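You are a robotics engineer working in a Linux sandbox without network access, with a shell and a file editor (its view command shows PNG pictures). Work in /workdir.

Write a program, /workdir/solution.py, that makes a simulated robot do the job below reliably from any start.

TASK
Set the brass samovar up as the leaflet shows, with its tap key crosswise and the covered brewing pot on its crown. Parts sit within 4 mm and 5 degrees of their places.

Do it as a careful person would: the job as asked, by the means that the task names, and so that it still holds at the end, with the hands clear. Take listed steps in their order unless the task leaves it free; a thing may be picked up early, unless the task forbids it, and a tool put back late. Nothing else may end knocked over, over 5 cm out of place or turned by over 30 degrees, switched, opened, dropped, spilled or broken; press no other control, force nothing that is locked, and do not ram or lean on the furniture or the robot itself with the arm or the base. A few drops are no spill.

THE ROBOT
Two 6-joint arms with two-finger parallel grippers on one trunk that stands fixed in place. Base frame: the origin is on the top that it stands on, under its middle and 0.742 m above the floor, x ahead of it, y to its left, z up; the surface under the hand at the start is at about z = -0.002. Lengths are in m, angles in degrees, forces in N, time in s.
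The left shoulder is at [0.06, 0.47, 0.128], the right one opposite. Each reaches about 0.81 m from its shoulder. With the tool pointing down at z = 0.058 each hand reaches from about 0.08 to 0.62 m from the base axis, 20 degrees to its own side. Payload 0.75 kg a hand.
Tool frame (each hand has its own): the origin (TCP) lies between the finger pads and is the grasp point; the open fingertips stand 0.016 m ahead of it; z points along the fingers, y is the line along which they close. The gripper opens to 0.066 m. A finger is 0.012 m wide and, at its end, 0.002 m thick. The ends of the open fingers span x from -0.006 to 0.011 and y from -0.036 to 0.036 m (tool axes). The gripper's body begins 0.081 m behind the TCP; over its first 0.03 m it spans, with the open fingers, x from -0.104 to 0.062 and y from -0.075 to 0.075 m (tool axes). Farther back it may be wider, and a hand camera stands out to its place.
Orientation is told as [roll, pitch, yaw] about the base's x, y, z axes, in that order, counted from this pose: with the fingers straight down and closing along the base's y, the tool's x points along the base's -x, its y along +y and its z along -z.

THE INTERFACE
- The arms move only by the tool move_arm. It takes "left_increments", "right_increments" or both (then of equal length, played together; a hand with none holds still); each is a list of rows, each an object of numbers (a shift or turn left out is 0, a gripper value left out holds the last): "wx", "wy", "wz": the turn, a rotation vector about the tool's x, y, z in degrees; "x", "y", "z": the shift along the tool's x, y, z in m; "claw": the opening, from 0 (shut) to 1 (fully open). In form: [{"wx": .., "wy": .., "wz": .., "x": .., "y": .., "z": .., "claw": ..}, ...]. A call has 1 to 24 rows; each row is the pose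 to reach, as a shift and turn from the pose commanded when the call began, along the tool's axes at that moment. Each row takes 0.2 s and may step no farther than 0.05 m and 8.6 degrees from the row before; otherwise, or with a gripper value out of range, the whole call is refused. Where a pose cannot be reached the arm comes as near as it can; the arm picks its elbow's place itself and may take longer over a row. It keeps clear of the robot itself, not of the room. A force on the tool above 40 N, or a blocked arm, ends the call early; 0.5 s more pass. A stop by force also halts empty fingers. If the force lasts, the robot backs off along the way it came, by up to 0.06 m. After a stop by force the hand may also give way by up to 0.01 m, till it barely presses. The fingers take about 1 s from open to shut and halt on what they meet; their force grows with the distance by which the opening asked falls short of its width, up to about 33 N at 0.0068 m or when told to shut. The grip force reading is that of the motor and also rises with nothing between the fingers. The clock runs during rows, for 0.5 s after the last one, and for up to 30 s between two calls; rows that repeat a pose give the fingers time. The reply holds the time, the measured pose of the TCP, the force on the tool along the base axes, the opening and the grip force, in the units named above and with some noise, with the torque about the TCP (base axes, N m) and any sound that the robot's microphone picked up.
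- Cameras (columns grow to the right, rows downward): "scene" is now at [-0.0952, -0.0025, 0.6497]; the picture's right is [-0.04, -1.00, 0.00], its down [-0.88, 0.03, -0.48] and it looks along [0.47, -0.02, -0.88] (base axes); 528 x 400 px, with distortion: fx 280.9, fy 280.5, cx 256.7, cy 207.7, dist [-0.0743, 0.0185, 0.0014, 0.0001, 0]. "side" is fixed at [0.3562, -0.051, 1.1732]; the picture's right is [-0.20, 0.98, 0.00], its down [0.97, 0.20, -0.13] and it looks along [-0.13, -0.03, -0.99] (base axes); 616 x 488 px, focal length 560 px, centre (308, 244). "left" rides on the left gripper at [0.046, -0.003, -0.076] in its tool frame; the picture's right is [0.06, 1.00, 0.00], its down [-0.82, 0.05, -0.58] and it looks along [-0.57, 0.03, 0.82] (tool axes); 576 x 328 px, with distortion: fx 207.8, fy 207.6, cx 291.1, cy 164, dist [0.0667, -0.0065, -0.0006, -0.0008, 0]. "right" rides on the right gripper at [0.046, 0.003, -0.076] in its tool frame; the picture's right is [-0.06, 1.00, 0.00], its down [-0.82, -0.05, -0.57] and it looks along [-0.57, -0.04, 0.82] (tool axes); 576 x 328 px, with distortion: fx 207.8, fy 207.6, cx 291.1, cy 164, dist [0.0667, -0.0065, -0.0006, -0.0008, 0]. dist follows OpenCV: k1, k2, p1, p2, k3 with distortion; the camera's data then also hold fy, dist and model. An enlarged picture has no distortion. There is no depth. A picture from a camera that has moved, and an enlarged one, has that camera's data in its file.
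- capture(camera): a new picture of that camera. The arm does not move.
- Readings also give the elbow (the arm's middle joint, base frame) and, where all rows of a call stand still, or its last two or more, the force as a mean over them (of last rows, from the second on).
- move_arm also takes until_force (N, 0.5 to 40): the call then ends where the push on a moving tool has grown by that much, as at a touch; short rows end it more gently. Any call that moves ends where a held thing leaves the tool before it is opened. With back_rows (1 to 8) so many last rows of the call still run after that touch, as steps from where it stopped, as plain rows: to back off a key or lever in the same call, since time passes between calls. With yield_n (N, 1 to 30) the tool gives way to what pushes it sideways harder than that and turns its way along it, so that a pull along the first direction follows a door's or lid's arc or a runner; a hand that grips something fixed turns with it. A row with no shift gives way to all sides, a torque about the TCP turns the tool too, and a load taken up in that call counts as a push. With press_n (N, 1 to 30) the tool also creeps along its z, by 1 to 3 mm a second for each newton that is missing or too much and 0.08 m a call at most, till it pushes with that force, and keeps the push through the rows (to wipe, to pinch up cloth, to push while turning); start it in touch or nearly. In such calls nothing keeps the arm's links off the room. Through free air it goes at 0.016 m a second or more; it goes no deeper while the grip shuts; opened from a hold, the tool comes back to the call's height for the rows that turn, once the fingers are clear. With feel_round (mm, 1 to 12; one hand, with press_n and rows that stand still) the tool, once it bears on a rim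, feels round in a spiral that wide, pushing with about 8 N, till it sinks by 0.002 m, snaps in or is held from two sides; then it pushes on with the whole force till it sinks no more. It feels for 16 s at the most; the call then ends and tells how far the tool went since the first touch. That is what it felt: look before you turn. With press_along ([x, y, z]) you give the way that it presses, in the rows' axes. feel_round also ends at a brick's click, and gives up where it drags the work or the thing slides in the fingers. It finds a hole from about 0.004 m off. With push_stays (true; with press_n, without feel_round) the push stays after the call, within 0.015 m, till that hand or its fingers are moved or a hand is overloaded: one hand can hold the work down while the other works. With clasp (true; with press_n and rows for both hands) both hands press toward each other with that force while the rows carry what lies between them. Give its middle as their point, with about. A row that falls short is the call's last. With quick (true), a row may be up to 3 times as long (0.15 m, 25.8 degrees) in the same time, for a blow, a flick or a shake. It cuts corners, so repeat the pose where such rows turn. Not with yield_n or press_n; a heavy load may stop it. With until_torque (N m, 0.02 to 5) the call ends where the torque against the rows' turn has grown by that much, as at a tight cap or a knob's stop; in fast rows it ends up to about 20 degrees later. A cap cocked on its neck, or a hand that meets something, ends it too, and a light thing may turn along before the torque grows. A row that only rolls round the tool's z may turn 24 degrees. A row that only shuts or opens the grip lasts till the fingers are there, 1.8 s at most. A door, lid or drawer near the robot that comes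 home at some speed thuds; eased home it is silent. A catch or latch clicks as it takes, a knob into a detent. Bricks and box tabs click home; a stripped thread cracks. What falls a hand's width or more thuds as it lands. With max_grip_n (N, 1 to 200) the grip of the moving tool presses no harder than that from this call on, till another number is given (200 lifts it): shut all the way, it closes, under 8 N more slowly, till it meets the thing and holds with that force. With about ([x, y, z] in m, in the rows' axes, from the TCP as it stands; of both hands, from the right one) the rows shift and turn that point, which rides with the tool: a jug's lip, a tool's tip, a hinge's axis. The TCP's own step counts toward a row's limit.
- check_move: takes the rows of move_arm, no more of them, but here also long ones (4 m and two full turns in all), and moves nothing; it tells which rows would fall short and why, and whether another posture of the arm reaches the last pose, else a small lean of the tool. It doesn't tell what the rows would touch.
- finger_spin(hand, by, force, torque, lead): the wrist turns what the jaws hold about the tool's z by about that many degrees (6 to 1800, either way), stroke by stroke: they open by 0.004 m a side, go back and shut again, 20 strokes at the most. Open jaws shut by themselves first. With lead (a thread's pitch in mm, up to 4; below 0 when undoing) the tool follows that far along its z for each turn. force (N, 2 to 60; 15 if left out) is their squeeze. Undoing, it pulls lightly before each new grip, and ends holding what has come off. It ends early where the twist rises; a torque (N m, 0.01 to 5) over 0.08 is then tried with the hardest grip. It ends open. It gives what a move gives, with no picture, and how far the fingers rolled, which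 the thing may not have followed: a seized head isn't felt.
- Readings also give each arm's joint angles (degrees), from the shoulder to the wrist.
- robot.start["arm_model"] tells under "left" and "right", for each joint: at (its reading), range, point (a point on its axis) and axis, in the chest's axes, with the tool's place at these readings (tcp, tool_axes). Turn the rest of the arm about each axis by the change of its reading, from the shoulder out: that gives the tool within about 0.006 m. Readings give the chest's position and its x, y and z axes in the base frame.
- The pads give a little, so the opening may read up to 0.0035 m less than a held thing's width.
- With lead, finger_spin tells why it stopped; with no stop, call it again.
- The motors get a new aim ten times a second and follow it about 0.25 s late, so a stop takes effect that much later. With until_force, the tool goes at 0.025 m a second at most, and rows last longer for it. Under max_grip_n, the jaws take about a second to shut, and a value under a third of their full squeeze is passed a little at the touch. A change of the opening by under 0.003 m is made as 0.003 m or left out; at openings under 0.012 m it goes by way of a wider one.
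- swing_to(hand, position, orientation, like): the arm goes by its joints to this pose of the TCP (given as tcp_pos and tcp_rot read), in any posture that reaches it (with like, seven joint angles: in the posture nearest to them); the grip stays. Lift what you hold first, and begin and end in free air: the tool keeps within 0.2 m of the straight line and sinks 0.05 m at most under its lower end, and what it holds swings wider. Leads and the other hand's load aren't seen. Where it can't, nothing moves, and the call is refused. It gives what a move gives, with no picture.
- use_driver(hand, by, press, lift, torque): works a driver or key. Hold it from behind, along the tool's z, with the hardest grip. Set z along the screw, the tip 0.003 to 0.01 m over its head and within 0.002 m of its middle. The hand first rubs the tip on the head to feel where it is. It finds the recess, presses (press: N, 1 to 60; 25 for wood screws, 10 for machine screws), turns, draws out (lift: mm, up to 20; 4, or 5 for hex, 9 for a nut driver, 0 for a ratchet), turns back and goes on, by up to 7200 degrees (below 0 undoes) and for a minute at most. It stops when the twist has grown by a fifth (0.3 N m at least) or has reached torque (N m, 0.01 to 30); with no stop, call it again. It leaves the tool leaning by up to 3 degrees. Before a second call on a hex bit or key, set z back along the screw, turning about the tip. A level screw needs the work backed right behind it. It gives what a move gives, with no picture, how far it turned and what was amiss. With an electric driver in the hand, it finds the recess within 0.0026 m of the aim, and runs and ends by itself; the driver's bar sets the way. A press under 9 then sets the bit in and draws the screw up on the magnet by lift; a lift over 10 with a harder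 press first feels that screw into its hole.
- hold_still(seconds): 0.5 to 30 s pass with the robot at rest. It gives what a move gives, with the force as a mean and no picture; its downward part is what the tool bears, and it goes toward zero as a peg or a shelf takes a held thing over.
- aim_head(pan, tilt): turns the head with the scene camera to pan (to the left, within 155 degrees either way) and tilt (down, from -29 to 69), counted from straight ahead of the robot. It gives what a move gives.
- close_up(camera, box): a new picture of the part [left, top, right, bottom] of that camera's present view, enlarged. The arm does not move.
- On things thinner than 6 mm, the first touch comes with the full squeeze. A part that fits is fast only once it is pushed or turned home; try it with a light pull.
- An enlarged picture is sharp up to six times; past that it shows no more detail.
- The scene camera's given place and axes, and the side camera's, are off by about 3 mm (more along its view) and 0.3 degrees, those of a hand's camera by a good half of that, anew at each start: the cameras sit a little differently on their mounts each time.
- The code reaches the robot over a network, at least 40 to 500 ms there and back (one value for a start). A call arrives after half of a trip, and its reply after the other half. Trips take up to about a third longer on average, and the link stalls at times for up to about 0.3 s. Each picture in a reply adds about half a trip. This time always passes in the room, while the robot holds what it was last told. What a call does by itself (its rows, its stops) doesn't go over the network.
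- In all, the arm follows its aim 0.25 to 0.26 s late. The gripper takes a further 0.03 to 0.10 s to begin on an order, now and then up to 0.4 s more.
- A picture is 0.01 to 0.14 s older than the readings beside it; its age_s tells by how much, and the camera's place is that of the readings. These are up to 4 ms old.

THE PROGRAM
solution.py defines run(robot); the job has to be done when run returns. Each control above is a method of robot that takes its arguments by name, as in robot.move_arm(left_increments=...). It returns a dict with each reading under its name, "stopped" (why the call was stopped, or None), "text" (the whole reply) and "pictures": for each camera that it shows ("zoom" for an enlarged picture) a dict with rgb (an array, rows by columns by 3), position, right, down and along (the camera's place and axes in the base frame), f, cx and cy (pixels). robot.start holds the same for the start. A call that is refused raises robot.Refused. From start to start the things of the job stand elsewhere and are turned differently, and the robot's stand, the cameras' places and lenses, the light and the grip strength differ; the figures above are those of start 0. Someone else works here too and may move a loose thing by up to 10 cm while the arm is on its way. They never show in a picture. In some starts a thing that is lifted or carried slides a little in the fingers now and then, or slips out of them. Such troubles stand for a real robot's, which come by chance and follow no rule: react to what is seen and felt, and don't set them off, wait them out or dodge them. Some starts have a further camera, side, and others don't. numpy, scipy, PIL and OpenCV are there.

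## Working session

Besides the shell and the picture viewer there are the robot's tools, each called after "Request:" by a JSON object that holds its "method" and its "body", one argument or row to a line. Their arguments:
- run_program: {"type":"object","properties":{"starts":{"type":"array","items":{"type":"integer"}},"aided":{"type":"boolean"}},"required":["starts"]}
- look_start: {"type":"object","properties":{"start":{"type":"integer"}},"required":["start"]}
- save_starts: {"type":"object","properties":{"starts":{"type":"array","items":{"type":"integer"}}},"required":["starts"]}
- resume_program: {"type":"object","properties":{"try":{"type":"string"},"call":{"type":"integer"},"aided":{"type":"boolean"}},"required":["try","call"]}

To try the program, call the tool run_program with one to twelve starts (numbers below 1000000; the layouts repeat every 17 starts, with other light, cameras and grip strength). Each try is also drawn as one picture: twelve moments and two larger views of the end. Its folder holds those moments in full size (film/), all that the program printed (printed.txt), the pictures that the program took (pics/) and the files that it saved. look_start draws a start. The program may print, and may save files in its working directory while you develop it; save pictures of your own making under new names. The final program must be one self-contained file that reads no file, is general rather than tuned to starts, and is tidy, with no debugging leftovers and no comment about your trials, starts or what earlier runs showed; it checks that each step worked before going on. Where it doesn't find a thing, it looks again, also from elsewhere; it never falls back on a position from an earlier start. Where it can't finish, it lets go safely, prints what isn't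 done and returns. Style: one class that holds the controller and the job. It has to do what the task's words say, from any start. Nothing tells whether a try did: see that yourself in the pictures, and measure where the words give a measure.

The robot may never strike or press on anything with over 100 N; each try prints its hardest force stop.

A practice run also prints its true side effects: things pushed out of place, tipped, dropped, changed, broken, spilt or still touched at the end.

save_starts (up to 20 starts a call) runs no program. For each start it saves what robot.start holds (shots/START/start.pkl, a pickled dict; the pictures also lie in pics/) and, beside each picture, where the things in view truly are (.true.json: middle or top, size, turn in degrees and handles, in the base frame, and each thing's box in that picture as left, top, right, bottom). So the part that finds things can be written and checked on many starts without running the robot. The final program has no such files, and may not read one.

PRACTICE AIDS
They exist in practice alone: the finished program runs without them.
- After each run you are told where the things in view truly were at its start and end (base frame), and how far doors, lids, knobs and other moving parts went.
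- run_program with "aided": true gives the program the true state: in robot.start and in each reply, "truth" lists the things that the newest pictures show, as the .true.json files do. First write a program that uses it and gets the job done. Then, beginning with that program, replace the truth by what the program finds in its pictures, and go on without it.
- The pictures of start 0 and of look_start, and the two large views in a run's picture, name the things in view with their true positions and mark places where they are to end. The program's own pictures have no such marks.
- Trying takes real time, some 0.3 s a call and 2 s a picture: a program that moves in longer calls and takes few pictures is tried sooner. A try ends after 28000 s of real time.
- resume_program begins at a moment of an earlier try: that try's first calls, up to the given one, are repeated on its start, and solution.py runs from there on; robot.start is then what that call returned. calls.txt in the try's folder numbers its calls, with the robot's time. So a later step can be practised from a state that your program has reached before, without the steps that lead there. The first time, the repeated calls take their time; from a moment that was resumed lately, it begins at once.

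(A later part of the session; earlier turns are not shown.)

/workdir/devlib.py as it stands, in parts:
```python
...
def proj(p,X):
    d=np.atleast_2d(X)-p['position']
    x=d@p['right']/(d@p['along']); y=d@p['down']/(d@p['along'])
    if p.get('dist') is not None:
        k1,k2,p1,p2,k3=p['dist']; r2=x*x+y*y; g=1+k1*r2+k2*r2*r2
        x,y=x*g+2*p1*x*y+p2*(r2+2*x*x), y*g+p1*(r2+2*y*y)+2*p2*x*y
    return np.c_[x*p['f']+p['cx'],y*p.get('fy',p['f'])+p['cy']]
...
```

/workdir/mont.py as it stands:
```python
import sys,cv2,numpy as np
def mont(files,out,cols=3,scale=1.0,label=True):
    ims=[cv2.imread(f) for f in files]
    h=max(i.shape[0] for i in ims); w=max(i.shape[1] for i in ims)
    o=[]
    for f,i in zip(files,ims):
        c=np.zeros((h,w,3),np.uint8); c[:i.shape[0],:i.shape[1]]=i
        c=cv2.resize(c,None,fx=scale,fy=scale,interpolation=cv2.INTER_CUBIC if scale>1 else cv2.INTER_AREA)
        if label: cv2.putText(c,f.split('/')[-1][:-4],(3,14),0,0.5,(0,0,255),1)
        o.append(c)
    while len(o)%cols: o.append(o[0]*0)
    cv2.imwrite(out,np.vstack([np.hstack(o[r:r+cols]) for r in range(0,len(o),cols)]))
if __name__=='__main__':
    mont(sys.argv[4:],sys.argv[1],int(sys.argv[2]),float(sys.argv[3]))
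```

Request:
{"method": "run_program", "body": {
  "starts": [21,74,17,11],
  "aided": true
}}

```text
start 21: the program ran to its end; ended at 6 s after 20 calls; force stops 0; side effects: none; picture: runs/004_start21/film.png
truly, at the start (base frame, m): brass charcoal samovar middle [0.329, -0.065, 0.101], turned -53.0 degrees; brass tap key middle [0.196, 0.235, 0.028], turned -119.0 degrees; samovar ring lid middle [0.401, 0.195, 0.014], turned -7.0 degrees; samovar crown middle [0.149, -0.248, 0.011], turned -121.0 degrees; small brewing pot middle [0.346, -0.491, 0.023], turned -158.0 degrees; brewing pot cover middle [0.354, -0.325, 0.015], turned 29.0 degrees; teapot board middle [0.408, -0.308, -0.004], turned -73.0 degrees; samovar lid board middle [0.256, 0.248, 0.007], turned -81.0 degrees; samovar leaflet middle [0.651, -0.277, 0.124], turned -79.0 degrees
truly, at the end (base frame, m): brass charcoal samovar middle [0.329, -0.065, 0.101], turned -53.0 degrees; brass tap key middle [0.196, 0.235, 0.028], turned -119.0 degrees; samovar ring lid middle [0.401, 0.195, 0.014], turned -7.0 degrees; samovar crown middle [0.149, -0.248, 0.011], turned -121.0 degrees; small brewing pot middle [0.346, -0.491, 0.023], turned -158.0 degrees; brewing pot cover middle [0.354, -0.325, 0.015], turned 29.0 degrees
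clock: 2.5
left_tcp_pos: [0.2024, 0.5498, 0.3484]
left_tcp_rot: [-0.1, 0.4, 0.0]
left_contact_force: [2.1, 0.4, 3.6]
left_wrist_torque: [0.0, 0.07, 0.04]
left_grip_width: 0.066
left_finger_force: 0.1
left_joint angles: [-29.2, -31.2, 0.0, 94.9, -0.1, 116.7, -29.3]
left_elbow: [-0.031, 0.4191, 0.4161]
right_tcp_pos: [0.362, -0.3305, 0.2701]
right_tcp_rot: [-0.5, 1.0, 0.1]
right_contact_force: [-0.6, -0.7, -0.3]
right_wrist_torque: [0.05, -0.02, 0.06]
right_grip_width: 0.066
right_finger_force: 0.1
right_joint angles: [24.8, -3.9, 0.0, 86.6, 0.0, 98.5, 24.6]
right_elbow: [0.0949, -0.4539, 0.4309]
chest position: [-0.0, -0.0001, 0.1281]
chest axes: [[1.0, 0.0, 0.0], [0.0, 1.0, 0.0], [0.0, 0.0, 1.0]]
clock: 4.7
left_tcp_pos: [0.2019, 0.5503, 0.3485]
left_tcp_rot: [-0.1, 0.4, 0.0]
left_contact_force: [2.5, 1.0, 3.3]
left_wrist_torque: [0.0, 0.0, 0.09]
left_grip_width: 0.066
left_finger_force: 0.1
left_joint angles: [-29.5, -31.2, 0.0, 94.9, -0.1, 116.7, -29.5]
left_elbow: [-0.0311, 0.4189, 0.4149]
right_tcp_pos: [0.2007, -0.5521, 0.3445]
right_tcp_rot: [0.8, 0.4, -0.1]
right_contact_force: [-0.6, -0.3, -2.7]
right_wrist_torque: [-0.02, -0.07, -0.03]
right_grip_width: 0.066
right_finger_force: 0.1
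right_joint angles: [-30.8, -31.4, 0.0, 95.9, 0.5, 116.2, -30.5]
right_elbow: [-0.03, -0.416, 0.4149]
right joints allow a turn about the tool's z of: [200.0, -140.0]
chest position: [-0.0, -0.0001, 0.1281]
chest axes: [[1.0, 0.0, 0.0], [0.0, 1.0, 0.0], [0.0, 0.0, 1.0]] dict_keys(['stopped', 'text', 'clock', 'left_tcp_pos', 'left_tcp_rot', 'left_contact_force', 'left_wrist_torque', 'left_grip_width', 'left_finger_force', 'left_joint angles', 'left_elbow', 'right_tcp_pos', 'right_tcp_rot', 'right_contact_force', 'right_wrist_torque', 'right_grip_width', 'right_finger_force', 'right_joint angles', 'right_elbow', "right joints allow a turn about the tool's z of", 'chest position', 'chest axes', 'truth', 'pictures']) []

start 74: the program ran to its end; ended at 11 s after 20 calls; force stops 0; side effects: none; picture: runs/004_start74/film.png
truly, at the start (base frame, m): brass charcoal samovar middle [0.281, -0.009, 0.108], turned -78.0 degrees; brass tap key middle [0.359, 0.139, 0.004], turned 32.0 degrees; samovar ring lid middle [0.381, 0.293, 0.023], turned -71.0 degrees; samovar crown middle [0.145, -0.2, 0.022], turned 113.0 degrees; small brewing pot middle [0.296, -0.257, 0.038], turned -3.0 degrees; brewing pot cover middle [0.231, -0.382, 0.02], turned -63.0 degrees; samovar lid board middle [0.267, 0.248, 0.013], turned -77.0 degrees; teapot board middle [0.26, -0.288, 0.001], turned -77.0 degrees; samovar leaflet middle [0.553, -0.356, 0.129], turned -86.0 degrees
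truly, at the end (base frame, m): brass charcoal samovar middle [0.281, -0.009, 0.108], turned -78.0 degrees; brass tap key middle [0.359, 0.139, 0.004], turned 32.0 degrees; samovar ring lid middle [0.381, 0.293, 0.023], turned -71.0 degrees; samovar crown middle [0.145, -0.2, 0.022], turned 113.0 degrees; small brewing pot middle [0.296, -0.257, 0.038], turned -3.0 degrees; brewing pot cover middle [0.231, -0.382, 0.02], turned -63.0 degrees; teapot board middle [0.26, -0.288, 0.001], turned -77.0 degrees
clock: 2.4
left_tcp_pos: [0.2026, 0.5501, 0.3487]
left_tcp_rot: [-0.1, 0.4, -0.3]
left_contact_force: [2.7, 0.4, 3.5]
left_wrist_torque: [0.04, -0.04, 0.05]
left_grip_width: 0.066
left_finger_force: 0.1
left_joint angles: [-29.1, -31.1, 0.0, 94.8, -0.2, 116.7, -29.5]
left_elbow: [-0.0311, 0.419, 0.416]
right_tcp_pos: [0.2762, -0.0797, 0.2749]
right_tcp_rot: [-1.0, 0.6, 0.6]
right_contact_force: [1.3, 2.7, 2.1]
right_wrist_torque: [-0.05, -0.02, -0.02]
right_grip_width: 0.066
right_finger_force: 0.0
right_joint angles: [61.0, 21.1, 0.0, 51.8, 0.1, 108.2, 60.4]
right_elbow: [0.1392, -0.3271, 0.386]
chest position: [-0.0002, 0.0001, 0.1279]
chest axes: [[1.0, 0.0, 0.0], [0.0, 1.0, 0.0], [0.0, 0.0, 1.0]]
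clock: 5.7
left_tcp_pos: [0.2022, 0.55, 0.3483]
left_tcp_rot: [-0.1, 0.5, -0.3]
left_contact_force: [2.2, -0.2, 2.7]
left_wrist_torque: [0.0, -0.01, 0.04]
left_grip_width: 0.066
left_finger_force: 0.1
left_joint angles: [-29.2, -31.2, 0.0, 94.9, -0.2, 116.7, -29.6]
left_elbow: [-0.0311, 0.419, 0.416]
right_tcp_pos: [0.196, -0.5515, 0.3434]
right_tcp_rot: [1.4, 0.4, -0.4]
right_contact_force: [-1.9, 0.5, -4.3]
right_wrist_torque: [-0.05, -0.04, -0.05]
right_grip_width: 0.066
right_finger_force: 0.2
right_joint angles: [-32.2, -32.0, 0.0, 96.5, 1.1, 116.6, -31.4]
right_elbow: [-0.032, -0.412, 0.4138]
right joints allow a turn about the tool's z of: [200.0, -140.0]
chest position: [-0.0002, 0.0001, 0.1279]
chest axes: [[1.0, 0.0, 0.0], [0.0, 1.0, 0.0], [0.0, 0.0, 1.0]] dict_keys(['stopped', 'text', 'clock', 'left_tcp_pos', 'left_tcp_rot', 'left_contact_force', 'left_wrist_torque', 'left_grip_width', 'left_finger_force', 'left_joint angles', 'left_elbow', 'right_tcp_pos', 'right_tcp_rot', 'right_contact_force', 'right_wrist_torque', 'right_grip_width', 'right_finger_force', 'right_joint angles', 'right_elbow', "right joints allow a turn about the tool's z of", 'chest position', 'chest axes', 'truth', 'pictures']) []

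start 17: the program ran to its end; ended at 9 s after 20 calls; force stops 0; side effects: none; picture: runs/004_start17/film.png
truly, at the start (base frame, m): brass charcoal samovar middle [0.213, 0.026, 0.117], turned -92.0 degrees; brass tap key middle [0.203, 0.272, 0.038], turned -163.0 degrees; samovar ring lid middle [0.369, 0.289, 0.027], turned 109.0 degrees; samovar crown middle [0.068, -0.247, 0.024], turned 35.0 degrees; small brewing pot middle [0.246, -0.332, 0.041], turned 136.0 degrees; brewing pot cover middle [0.337, -0.159, 0.014], turned 65.0 degrees; teapot board middle [0.217, -0.281, 0.002], turned -114.0 degrees; samovar lid board middle [0.292, 0.306, 0.015], turned -120.0 degrees; samovar leaflet middle [0.479, -0.339, 0.13], turned -97.0 degrees
truly, at the end (base frame, m): brass charcoal samovar middle [0.257, 0.058, 0.117], turned -93.0 degrees; brass tap key middle [0.203, 0.272, 0.038], turned -163.0 degrees; samovar ring lid middle [0.369, 0.289, 0.027], turned 109.0 degrees; samovar crown middle [0.068, -0.247, 0.024], turned 35.0 degrees; small brewing pot middle [0.246, -0.332, 0.041], turned 136.0 degrees; brewing pot cover middle [0.337, -0.159, 0.014], turned 65.0 degrees; samovar lid board middle [0.292, 0.306, 0.015], turned -120.0 degrees; teapot board middle [0.217, -0.281, 0.002], turned -114.0 degrees; samovar leaflet middle [0.479, -0.339, 0.13], turned -97.0 degrees
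clock: 2.5
left_tcp_pos: [0.2019, 0.5504, 0.3489]
left_tcp_rot: [0.1, 0.5, -0.2]
left_contact_force: [2.8, 0.1, 2.9]
left_wrist_torque: [0.05, 0.0, 0.04]
left_grip_width: 0.0659
left_finger_force: 0.0
left_joint angles: [-29.2, -31.2, 0.0, 94.8, -0.3, 116.8, -29.6]
left_elbow: [-0.0312, 0.419, 0.416]
right_tcp_pos: [0.2588, -0.1273, 0.3157]
right_tcp_rot: [-1.1, 0.7, 0.3]
right_contact_force: [0.4, 0.4, 0.5]
right_wrist_torque: [0.01, 0.03, 0.0]
right_grip_width: 0.0659
right_finger_force: 0.0
right_joint angles: [59.9, 11.9, 0.0, 57.4, 0.1, 112.0, 59.5]
right_elbow: [0.12, -0.3659, 0.4089]
chest position: [0.0002, -0.0002, 0.1279]
chest axes: [[1.0, 0.0, 0.0], [0.0, 1.0, 0.0], [0.0, 0.0, 1.0]]
clock: 5.4
left_tcp_pos: [0.2017, 0.5503, 0.3484]
left_tcp_rot: [0.0, 0.5, -0.2]
left_contact_force: [2.3, 0.3, 2.3]
left_wrist_torque: [0.03, 0.04, 0.09]
left_grip_width: 0.0659
left_finger_force: 0.1
left_joint angles: [-29.2, -31.2, 0.0, 95.0, -0.3, 116.8, -29.6]
left_elbow: [-0.031, 0.419, 0.415]
right_tcp_pos: [0.197, -0.5501, 0.3436]
right_tcp_rot: [1.5, 0.4, -0.1]
right_contact_force: [-1.4, -0.1, -3.1]
right_wrist_torque: [0.0, 0.04, -0.05]
right_grip_width: 0.0659
right_finger_force: 0.0
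right_joint angles: [-31.6, -32.0, 0.0, 96.5, 1.2, 116.6, -31.1]
right_elbow: [-0.032, -0.4129, 0.4139]
right joints allow a turn about the tool's z of: [200.0, -140.0]
chest position: [0.0002, -0.0002, 0.1279]
chest axes: [[1.0, 0.0, 0.0], [0.0, 1.0, 0.0], [0.0, 0.0, 1.0]] dict_keys(['stopped', 'text', 'clock', 'left_tcp_pos', 'left_tcp_rot', 'left_contact_force', 'left_wrist_torque', 'left_grip_width', 'left_finger_force', 'left_joint angles', 'left_elbow', 'right_tcp_pos', 'right_tcp_rot', 'right_contact_force', 'right_wrist_torque', 'right_grip_width', 'right_finger_force', 'right_joint angles', 'right_elbow', "right joints allow a turn about the tool's z of", 'chest position', 'chest axes', 'truth', 'pictures']) []

start 11: the program ran to its end; ended at 16 s after 20 calls; force stops 0; side effects: none; picture: runs/004_start11/film.png
truly, at the start (base frame, m): brass charcoal samovar middle [0.346, -0.102, 0.115], turned -106.0 degrees; brass tap key middle [0.246, 0.135, 0.025], turned 81.0 degrees; samovar ring lid middle [0.532, 0.11, 0.021], turned 166.0 degrees; samovar crown middle [0.029, -0.173, 0.017], turned -61.0 degrees; small brewing pot middle [0.367, -0.382, 0.039], turned 172.0 degrees; brewing pot cover middle [0.139, -0.278, 0.01], turned 99.0 degrees; teapot board middle [0.309, -0.41, -0.001], turned -94.0 degrees; samovar leaflet middle [0.569, -0.42, 0.127], turned -97.0 degrees; samovar lid board middle [0.406, 0.192, 0.012], turned -105.0 degrees
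truly, at the end (base frame, m): brass charcoal samovar middle [0.346, -0.102, 0.115], turned -106.0 degrees; brass tap key middle [0.246, 0.135, 0.025], turned 81.0 degrees; samovar ring lid middle [0.532, 0.11, 0.021], turned 166.0 degrees; samovar crown middle [0.029, -0.173, 0.017], turned -61.0 degrees; small brewing pot middle [0.367, -0.382, 0.039], turned 172.0 degrees; brewing pot cover middle [0.139, -0.278, 0.01], turned 99.0 degrees; teapot board middle [0.309, -0.41, -0.001], turned -94.0 degrees
clock: 1.5
left_tcp_pos: [0.2028, 0.5504, 0.3489]
left_tcp_rot: [0.0, 0.3, 0.2]
left_contact_force: [1.8, 0.2, 2.4]
left_wrist_torque: [-0.03, -0.01, 0.05]
left_grip_width: 0.0659
left_finger_force: 0.0
left_joint angles: [-29.2, -31.1, 0.0, 94.8, -0.2, 116.6, -29.2]
left_elbow: [-0.031, 0.4191, 0.416]
right_tcp_pos: [0.3146, -0.2762, 0.3259]
right_tcp_rot: [-0.7, 0.7, 0.1]
right_contact_force: [1.0, 1.1, 2.4]
right_wrist_torque: [-0.05, -0.01, 0.0]
right_grip_width: 0.0659
right_finger_force: 0.1
right_joint angles: [37.4, -4.0, 0.0, 75.7, -0.1, 109.3, 37.2]
right_elbow: [0.091, -0.4467, 0.4309]
chest position: [0.0001, 0.0001, 0.1281]
chest axes: [[1.0, 0.0, 0.0], [0.0, 1.0, 0.0], [0.0, 0.0, 1.0]]
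clock: 4.0
left_tcp_pos: [0.2026, 0.5504, 0.3489]
left_tcp_rot: [0.0, 0.3, 0.1]
left_contact_force: [2.6, -0.3, 2.8]
left_wrist_torque: [0.01, -0.08, 0.07]
left_grip_width: 0.0659
left_finger_force: 0.0
left_joint angles: [-29.2, -31.1, 0.0, 94.8, -0.2, 116.6, -29.2]
left_elbow: [-0.031, 0.4191, 0.416]
right_tcp_pos: [0.2006, -0.5504, 0.346]
right_tcp_rot: [0.7, -0.1, -0.4]
right_contact_force: [-0.5, -0.2, -0.7]
right_wrist_torque: [-0.05, -0.04, -0.09]
right_grip_width: 0.0659
right_finger_force: 0.0
right_joint angles: [-30.6, -31.7, 0.0, 95.8, 0.7, 116.2, -29.9]
right_elbow: [-0.0321, -0.416, 0.4151]
right joints allow a turn about the tool's z of: [200.0, -140.0]
chest position: [0.0001, 0.0001, 0.1281]
chest axes: [[1.0, 0.0, 0.0], [0.0, 1.0, 0.0], [0.0, 0.0, 1.0]] dict_keys(['stopped', 'text', 'clock', 'left_tcp_pos', 'left_tcp_rot', 'left_contact_force', 'left_wrist_torque', 'left_grip_width', 'left_finger_force', 'left_joint angles', 'left_elbow', 'right_tcp_pos', 'right_tcp_rot', 'right_contact_force', 'right_wrist_torque', 'right_grip_width', 'right_finger_force', 'right_joint angles', 'right_elbow', "right joints allow a turn about the tool's z of", 'chest position', 'chest axes', 'truth', 'pictures']) []
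```

View /workdir/runs/004_start17/film.png

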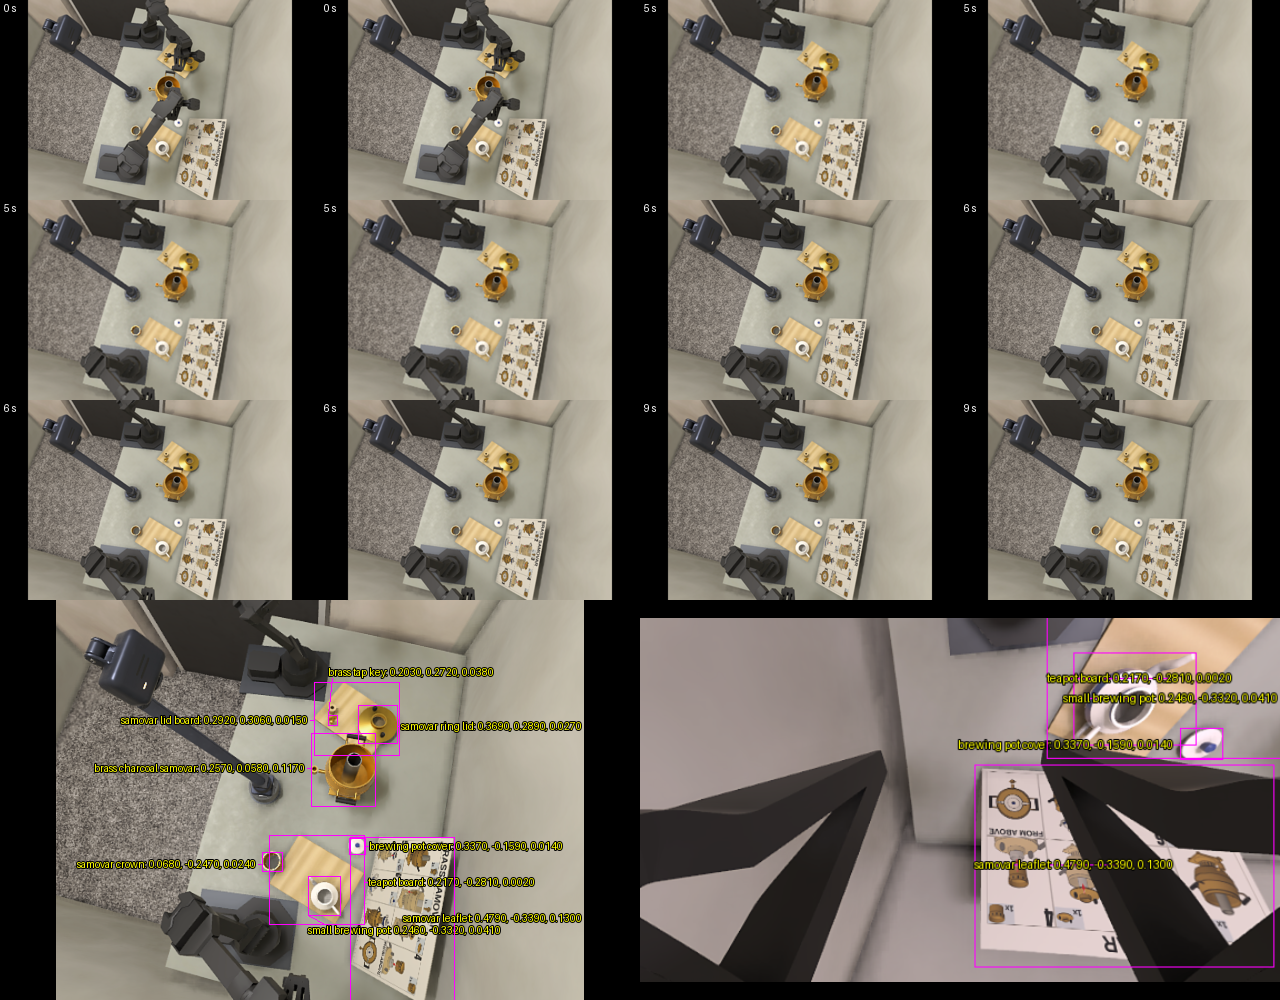

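```bash
cd /workdir && ls runs/004_start21/pics | tr '\n' ' '; python3 mont.py tmp/a.png 3 1 runs/004_start21/pics/01[0-8]_*.png; python3 mont.py tmp/b.png 3 1 runs/004_start74/pics/01[0-8]_*.png
```

```text
000_left.json 000_left.png 000_right.json 000_right.png 000_scene.json 000_scene.png 000_side.json 000_side.png 003_scene.json 003_scene.png 004_zoom.json 004_zoom.png 005_zoom.json 005_zoom.png 006_zoom.json 006_zoom.png 007_zoom.json 007_zoom.png 008_zoom.json 008_zoom.png 009_zoom.json 009_zoom.png 010_zoom.json 010_zoom.png 011_zoom.json 011_zoom.png 012_side.json 012_side.png 013_zoom.json 013_zoom.png 014_zoom.json 014_zoom.png 015_zoom.json 015_zoom.png 016_zoom.json 016_zoom.png 017_zoom.json 017_zoom.png 018_zoom.json 018_zoom.png 019_zoom.json 019_zoom.png 020_zoom.json 020_zoom.png 
```

View /workdir/tmp/a.png

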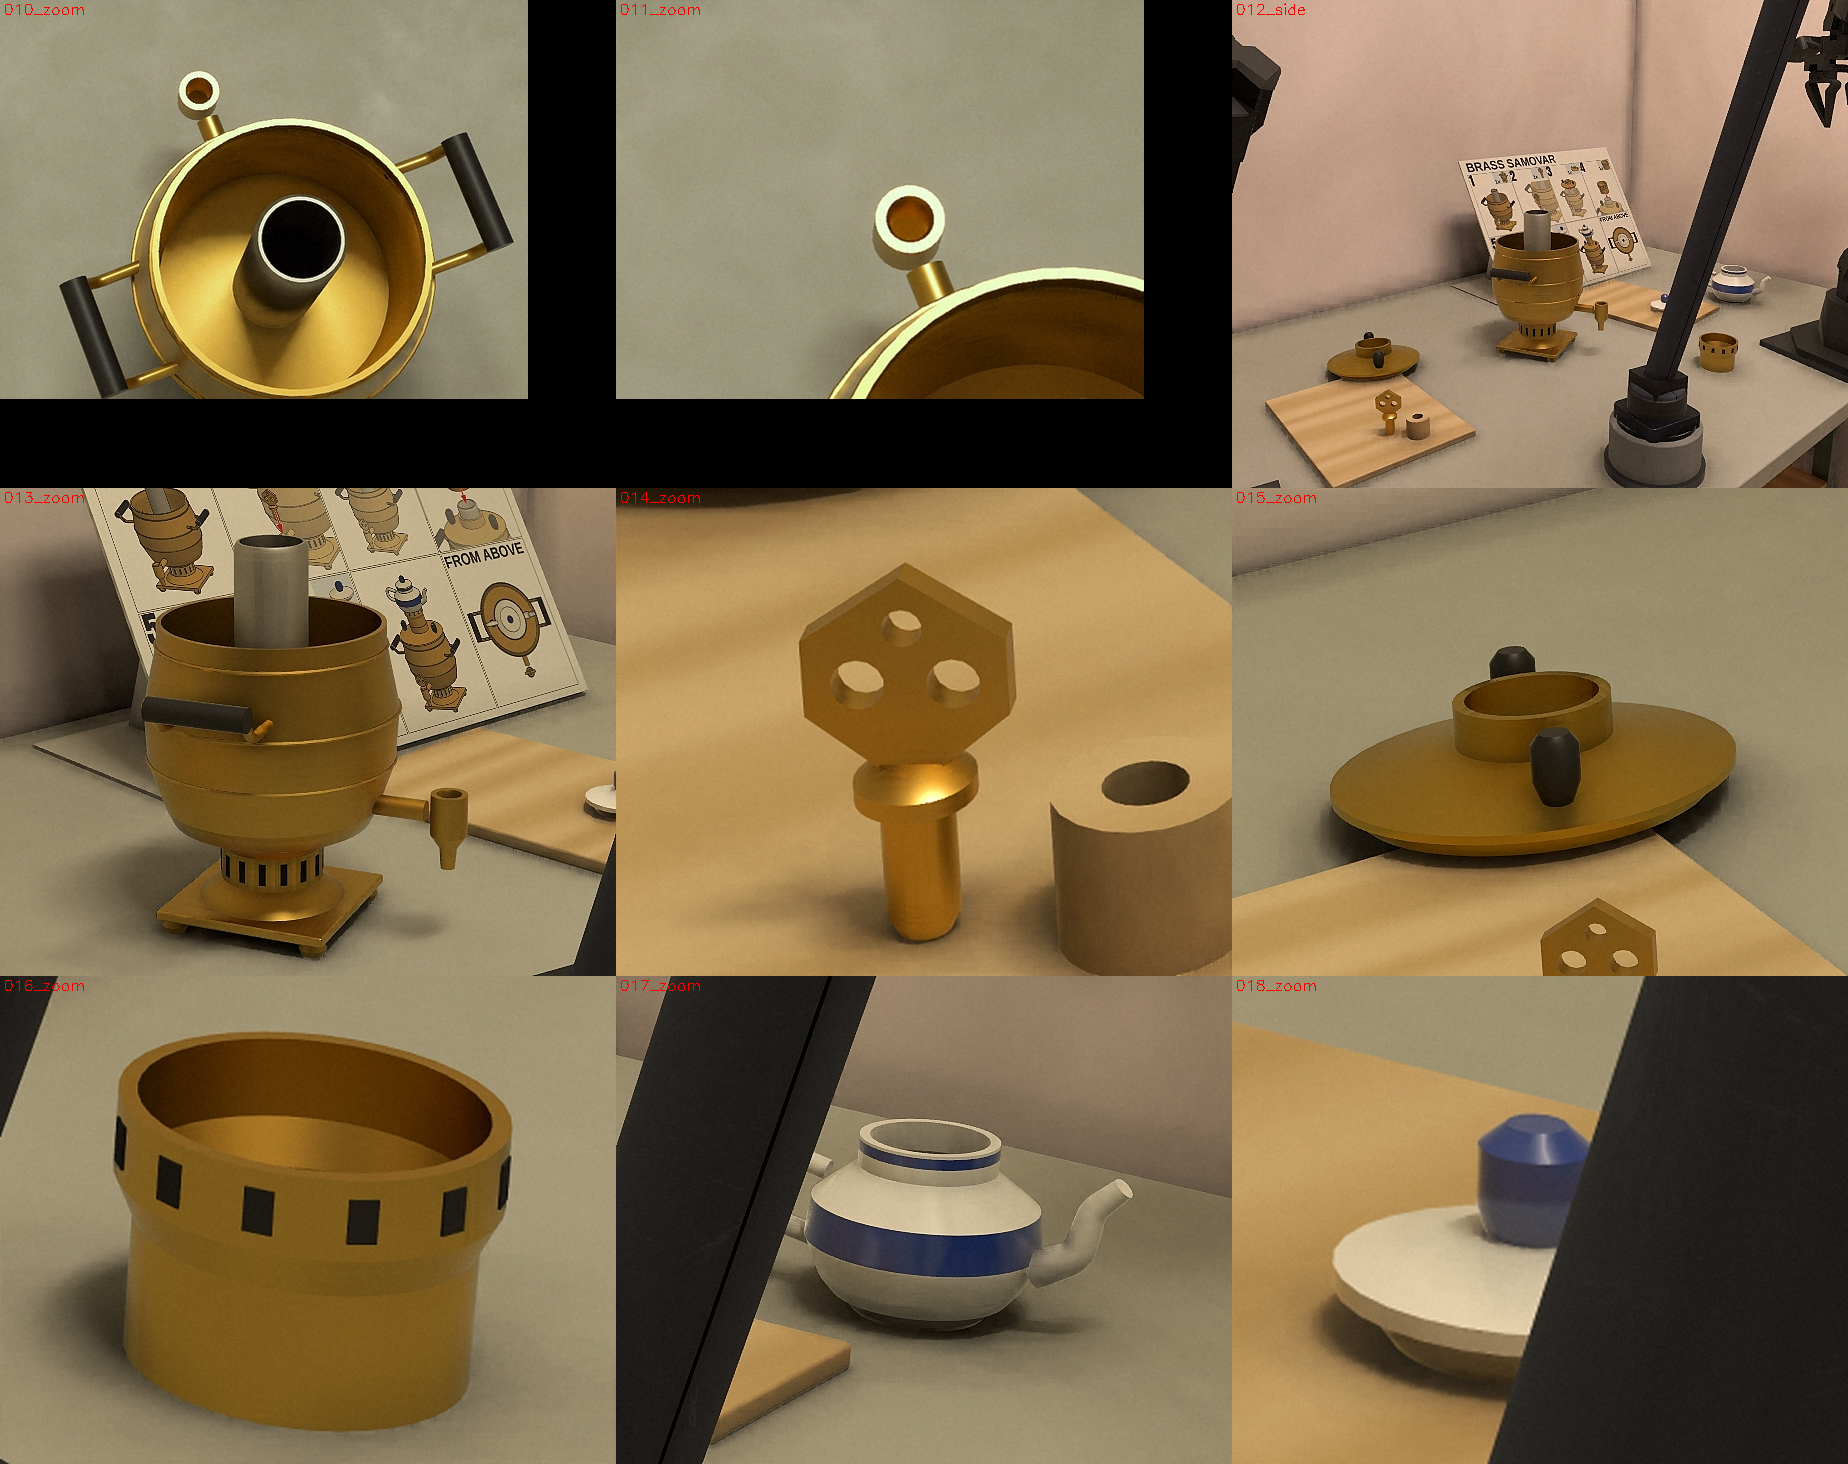

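```bash
cd /workdir && cat > rect.py <<'E'
import json,cv2,numpy as np
from devlib import *
def load(f):
    p=json.load(open(f[:-4]+'.json'))
    for k in('position','right','down','along'): p[k]=np.array(p[k])
    p['rgb']=cv2.imread(f)[...,::-1].copy(); return p
def rect(p,o,ex,ez,xr,zr,ppm,s=1,grid=10):
    xs=np.arange(xr[0],xr[1],1/ppm); zs=np.arange(zr[1],zr[0],-1/ppm)
    X=o+s*1e-3*(xs[None,:,None]*ex+zs[:,None,None]*ez)
    u=proj(p,X.reshape(-1,3)).reshape(len(zs),len(xs),2).astype(np.float32)
    im=cv2.remap(p['rgb'],u[...,0]-.5,u[...,1]-.5,cv2.INTER_CUBIC)[...,::-1].copy()
    ov=im.copy()
    for x in range(int(np.ceil(xr[0]/grid))*grid,xr[1],grid):
        c=int((x-xr[0])*ppm); cv2.line(ov,(c,0),(c,9999),(255,0,0) if x else (0,0,255),1); cv2.putText(im,str(x),(c+1,10),0,.35,(255,0,0)); cv2.putText(ov,str(x),(c+1,10),0,.35,(255,0,0))
    for z in range(int(np.ceil(zr[0]/grid))*grid,zr[1],grid):
        c=int((zr[1]-z)*ppm); cv2.line(ov,(0,c),(9999,c),(255,0,0) if z else (0,0,255),1); cv2.putText(im,str(z),(1,c-1),0,.35,(255,0,0)); cv2.putText(ov,str(z),(1,c-1),0,.35,(255,0,0))
    return cv2.addWeighted(im,.7,ov,.3,0)
def facing(p,o):
    d=o-p['position']; d[2]=0; d/=np.linalg.norm(d); return np.array([d[1],-d[0],0])
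E
python3 -c "
from rect import *
Z=np.array([0,0,1.])
s=0.208/0.214
p=load('runs/004_start21/pics/013_zoom.png')
a=np.radians(-53); o=np.array([0.329,-0.065,-0.009])+0.0175*np.array([-np.sin(a),np.cos(a),0])
A=rect(p,o,facing(p,o),Z,(-100,140),(-30,240),4,s)
p=load('runs/004_start21/pics/010_zoom.png')
B=rect(p,o+Z*0.187*s,np.array([np.cos(a),np.sin(a),0]),np.array([-np.sin(a),np.cos(a),0]),(-120,120),(-150,120),4,s)
cv2.imwrite('tmp/a.png',np.hstack([A,B]))
"
```

```text
(no output)
```

View /workdir/tmp/a.png

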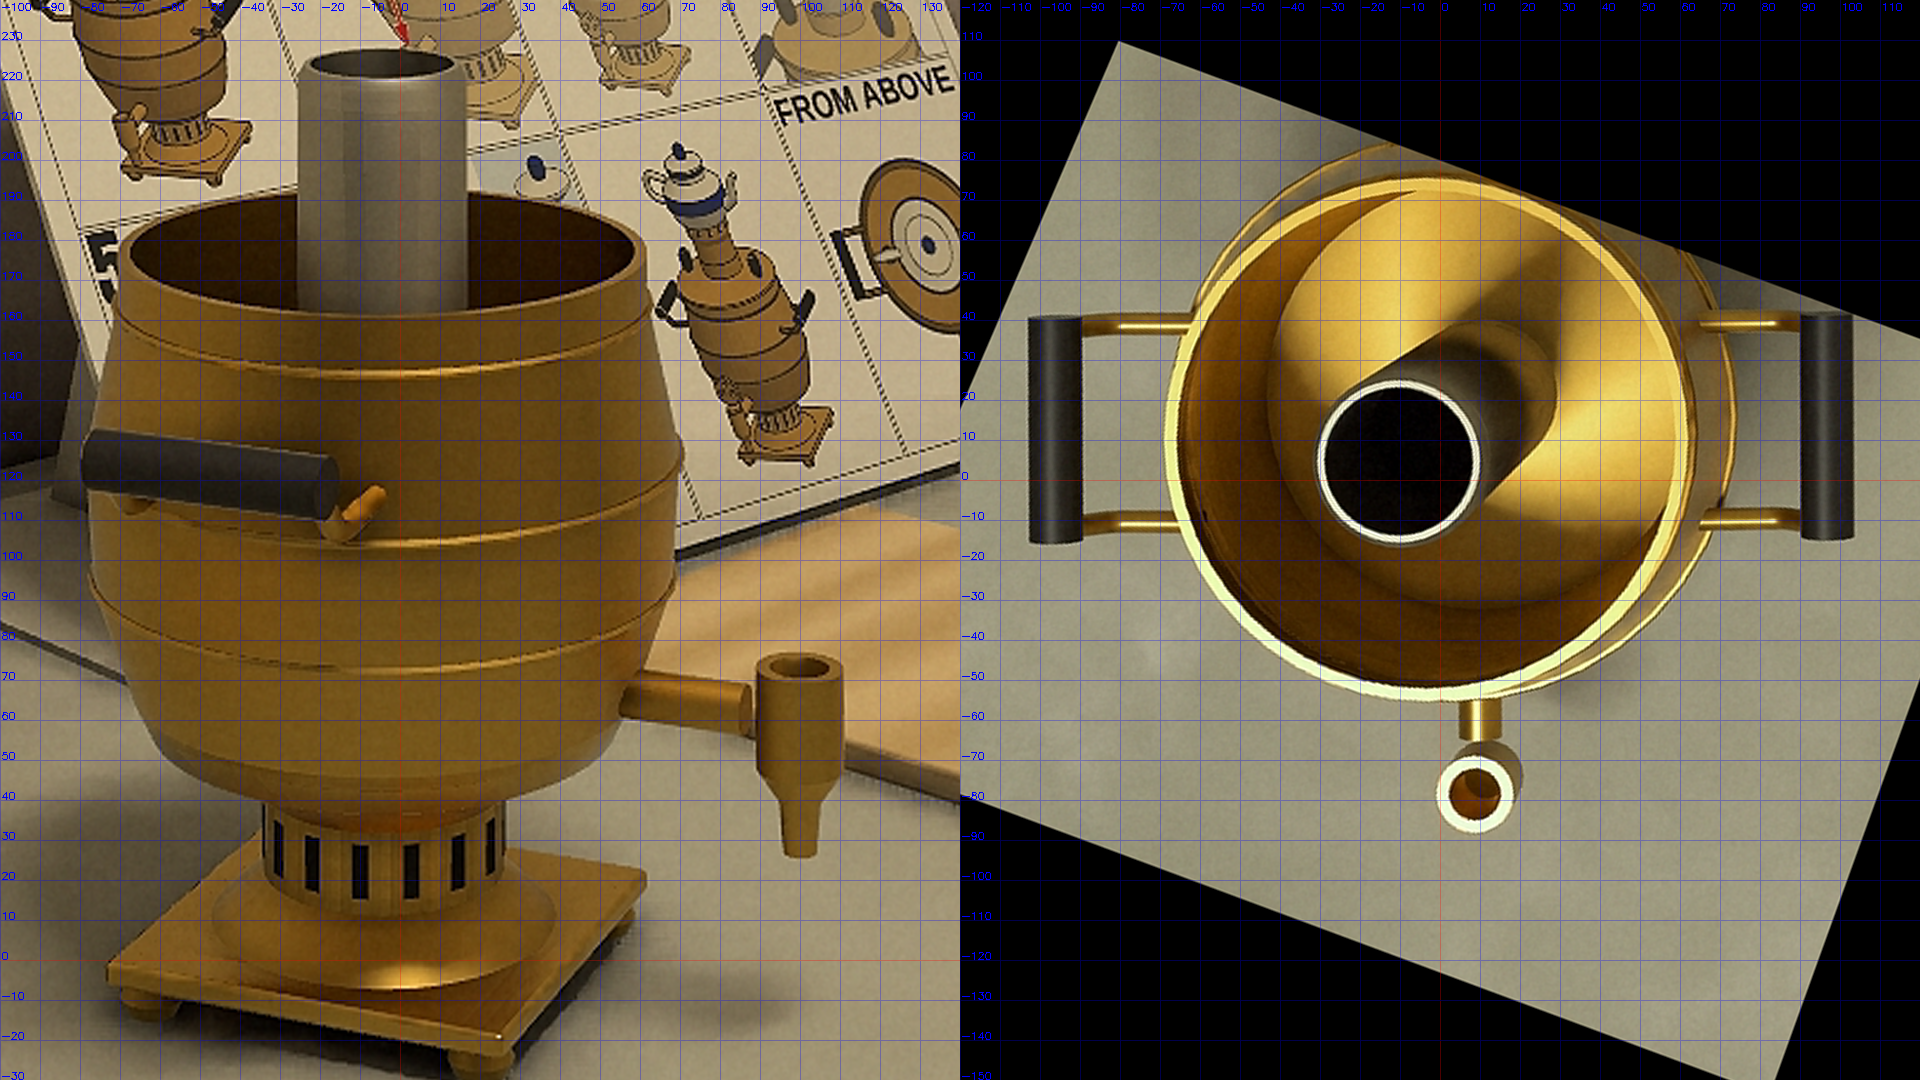

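```bash
cd /workdir && python3 -c "
from rect import *
Z=np.array([0,0,1.])
s=0.208/0.214
def pad(a,h,w):
    o=np.zeros((h,w,3),np.uint8); o[:a.shape[0],:a.shape[1]]=a[:h,:w]; return o
p=load('runs/004_start21/pics/014_zoom.png'); o=np.array([0.196,0.235,0.0]); a=np.radians(-119)
A=rect(p,o,np.array([np.cos(a),np.sin(a),0]),Z,(-28,22),(-8,62),10,s,5)
p=load('runs/004_start21/pics/016_zoom.png'); o=np.array([0.149,-0.248,-0.009])
B=rect(p,o,facing(p,o),Z,(-40,35),(-15,55),10,s,5)
s6=0.212/0.214
p=load('runs/004_start74/pics/018_zoom.png'); o=np.array([0.231,-0.382,0.005])
C=rect(p,o,facing(p,o),Z,(-35,35),(-25,45),10,s6,5)
p=load('runs/004_start21/pics/017_zoom.png'); o=np.array([0.346,-0.491,-0.009]);a=np.radians(-158)
D=rect(p,o,facing(p,o),Z,(-70,85),(-15,80),6,s,10)
p=load('runs/004_start21/pics/015_zoom.png'); o=np.array([0.401,0.195,-0.004])
E=rect(p,o,facing(p,o),Z,(-85,80),(-35,60),6,s,10)
cv2.imwrite('tmp/a.png',np.vstack([pad(np.hstack([A,B,C]),700,1950),pad(np.hstack([D,E]),570,1950)]))
"; python3 mont.py tmp/b.png 4 0.8 runs/004_start74/pics/01[4-8]_*.png runs/004_start21/pics/00[6-8]_*.png
```

```text
(no output)
```

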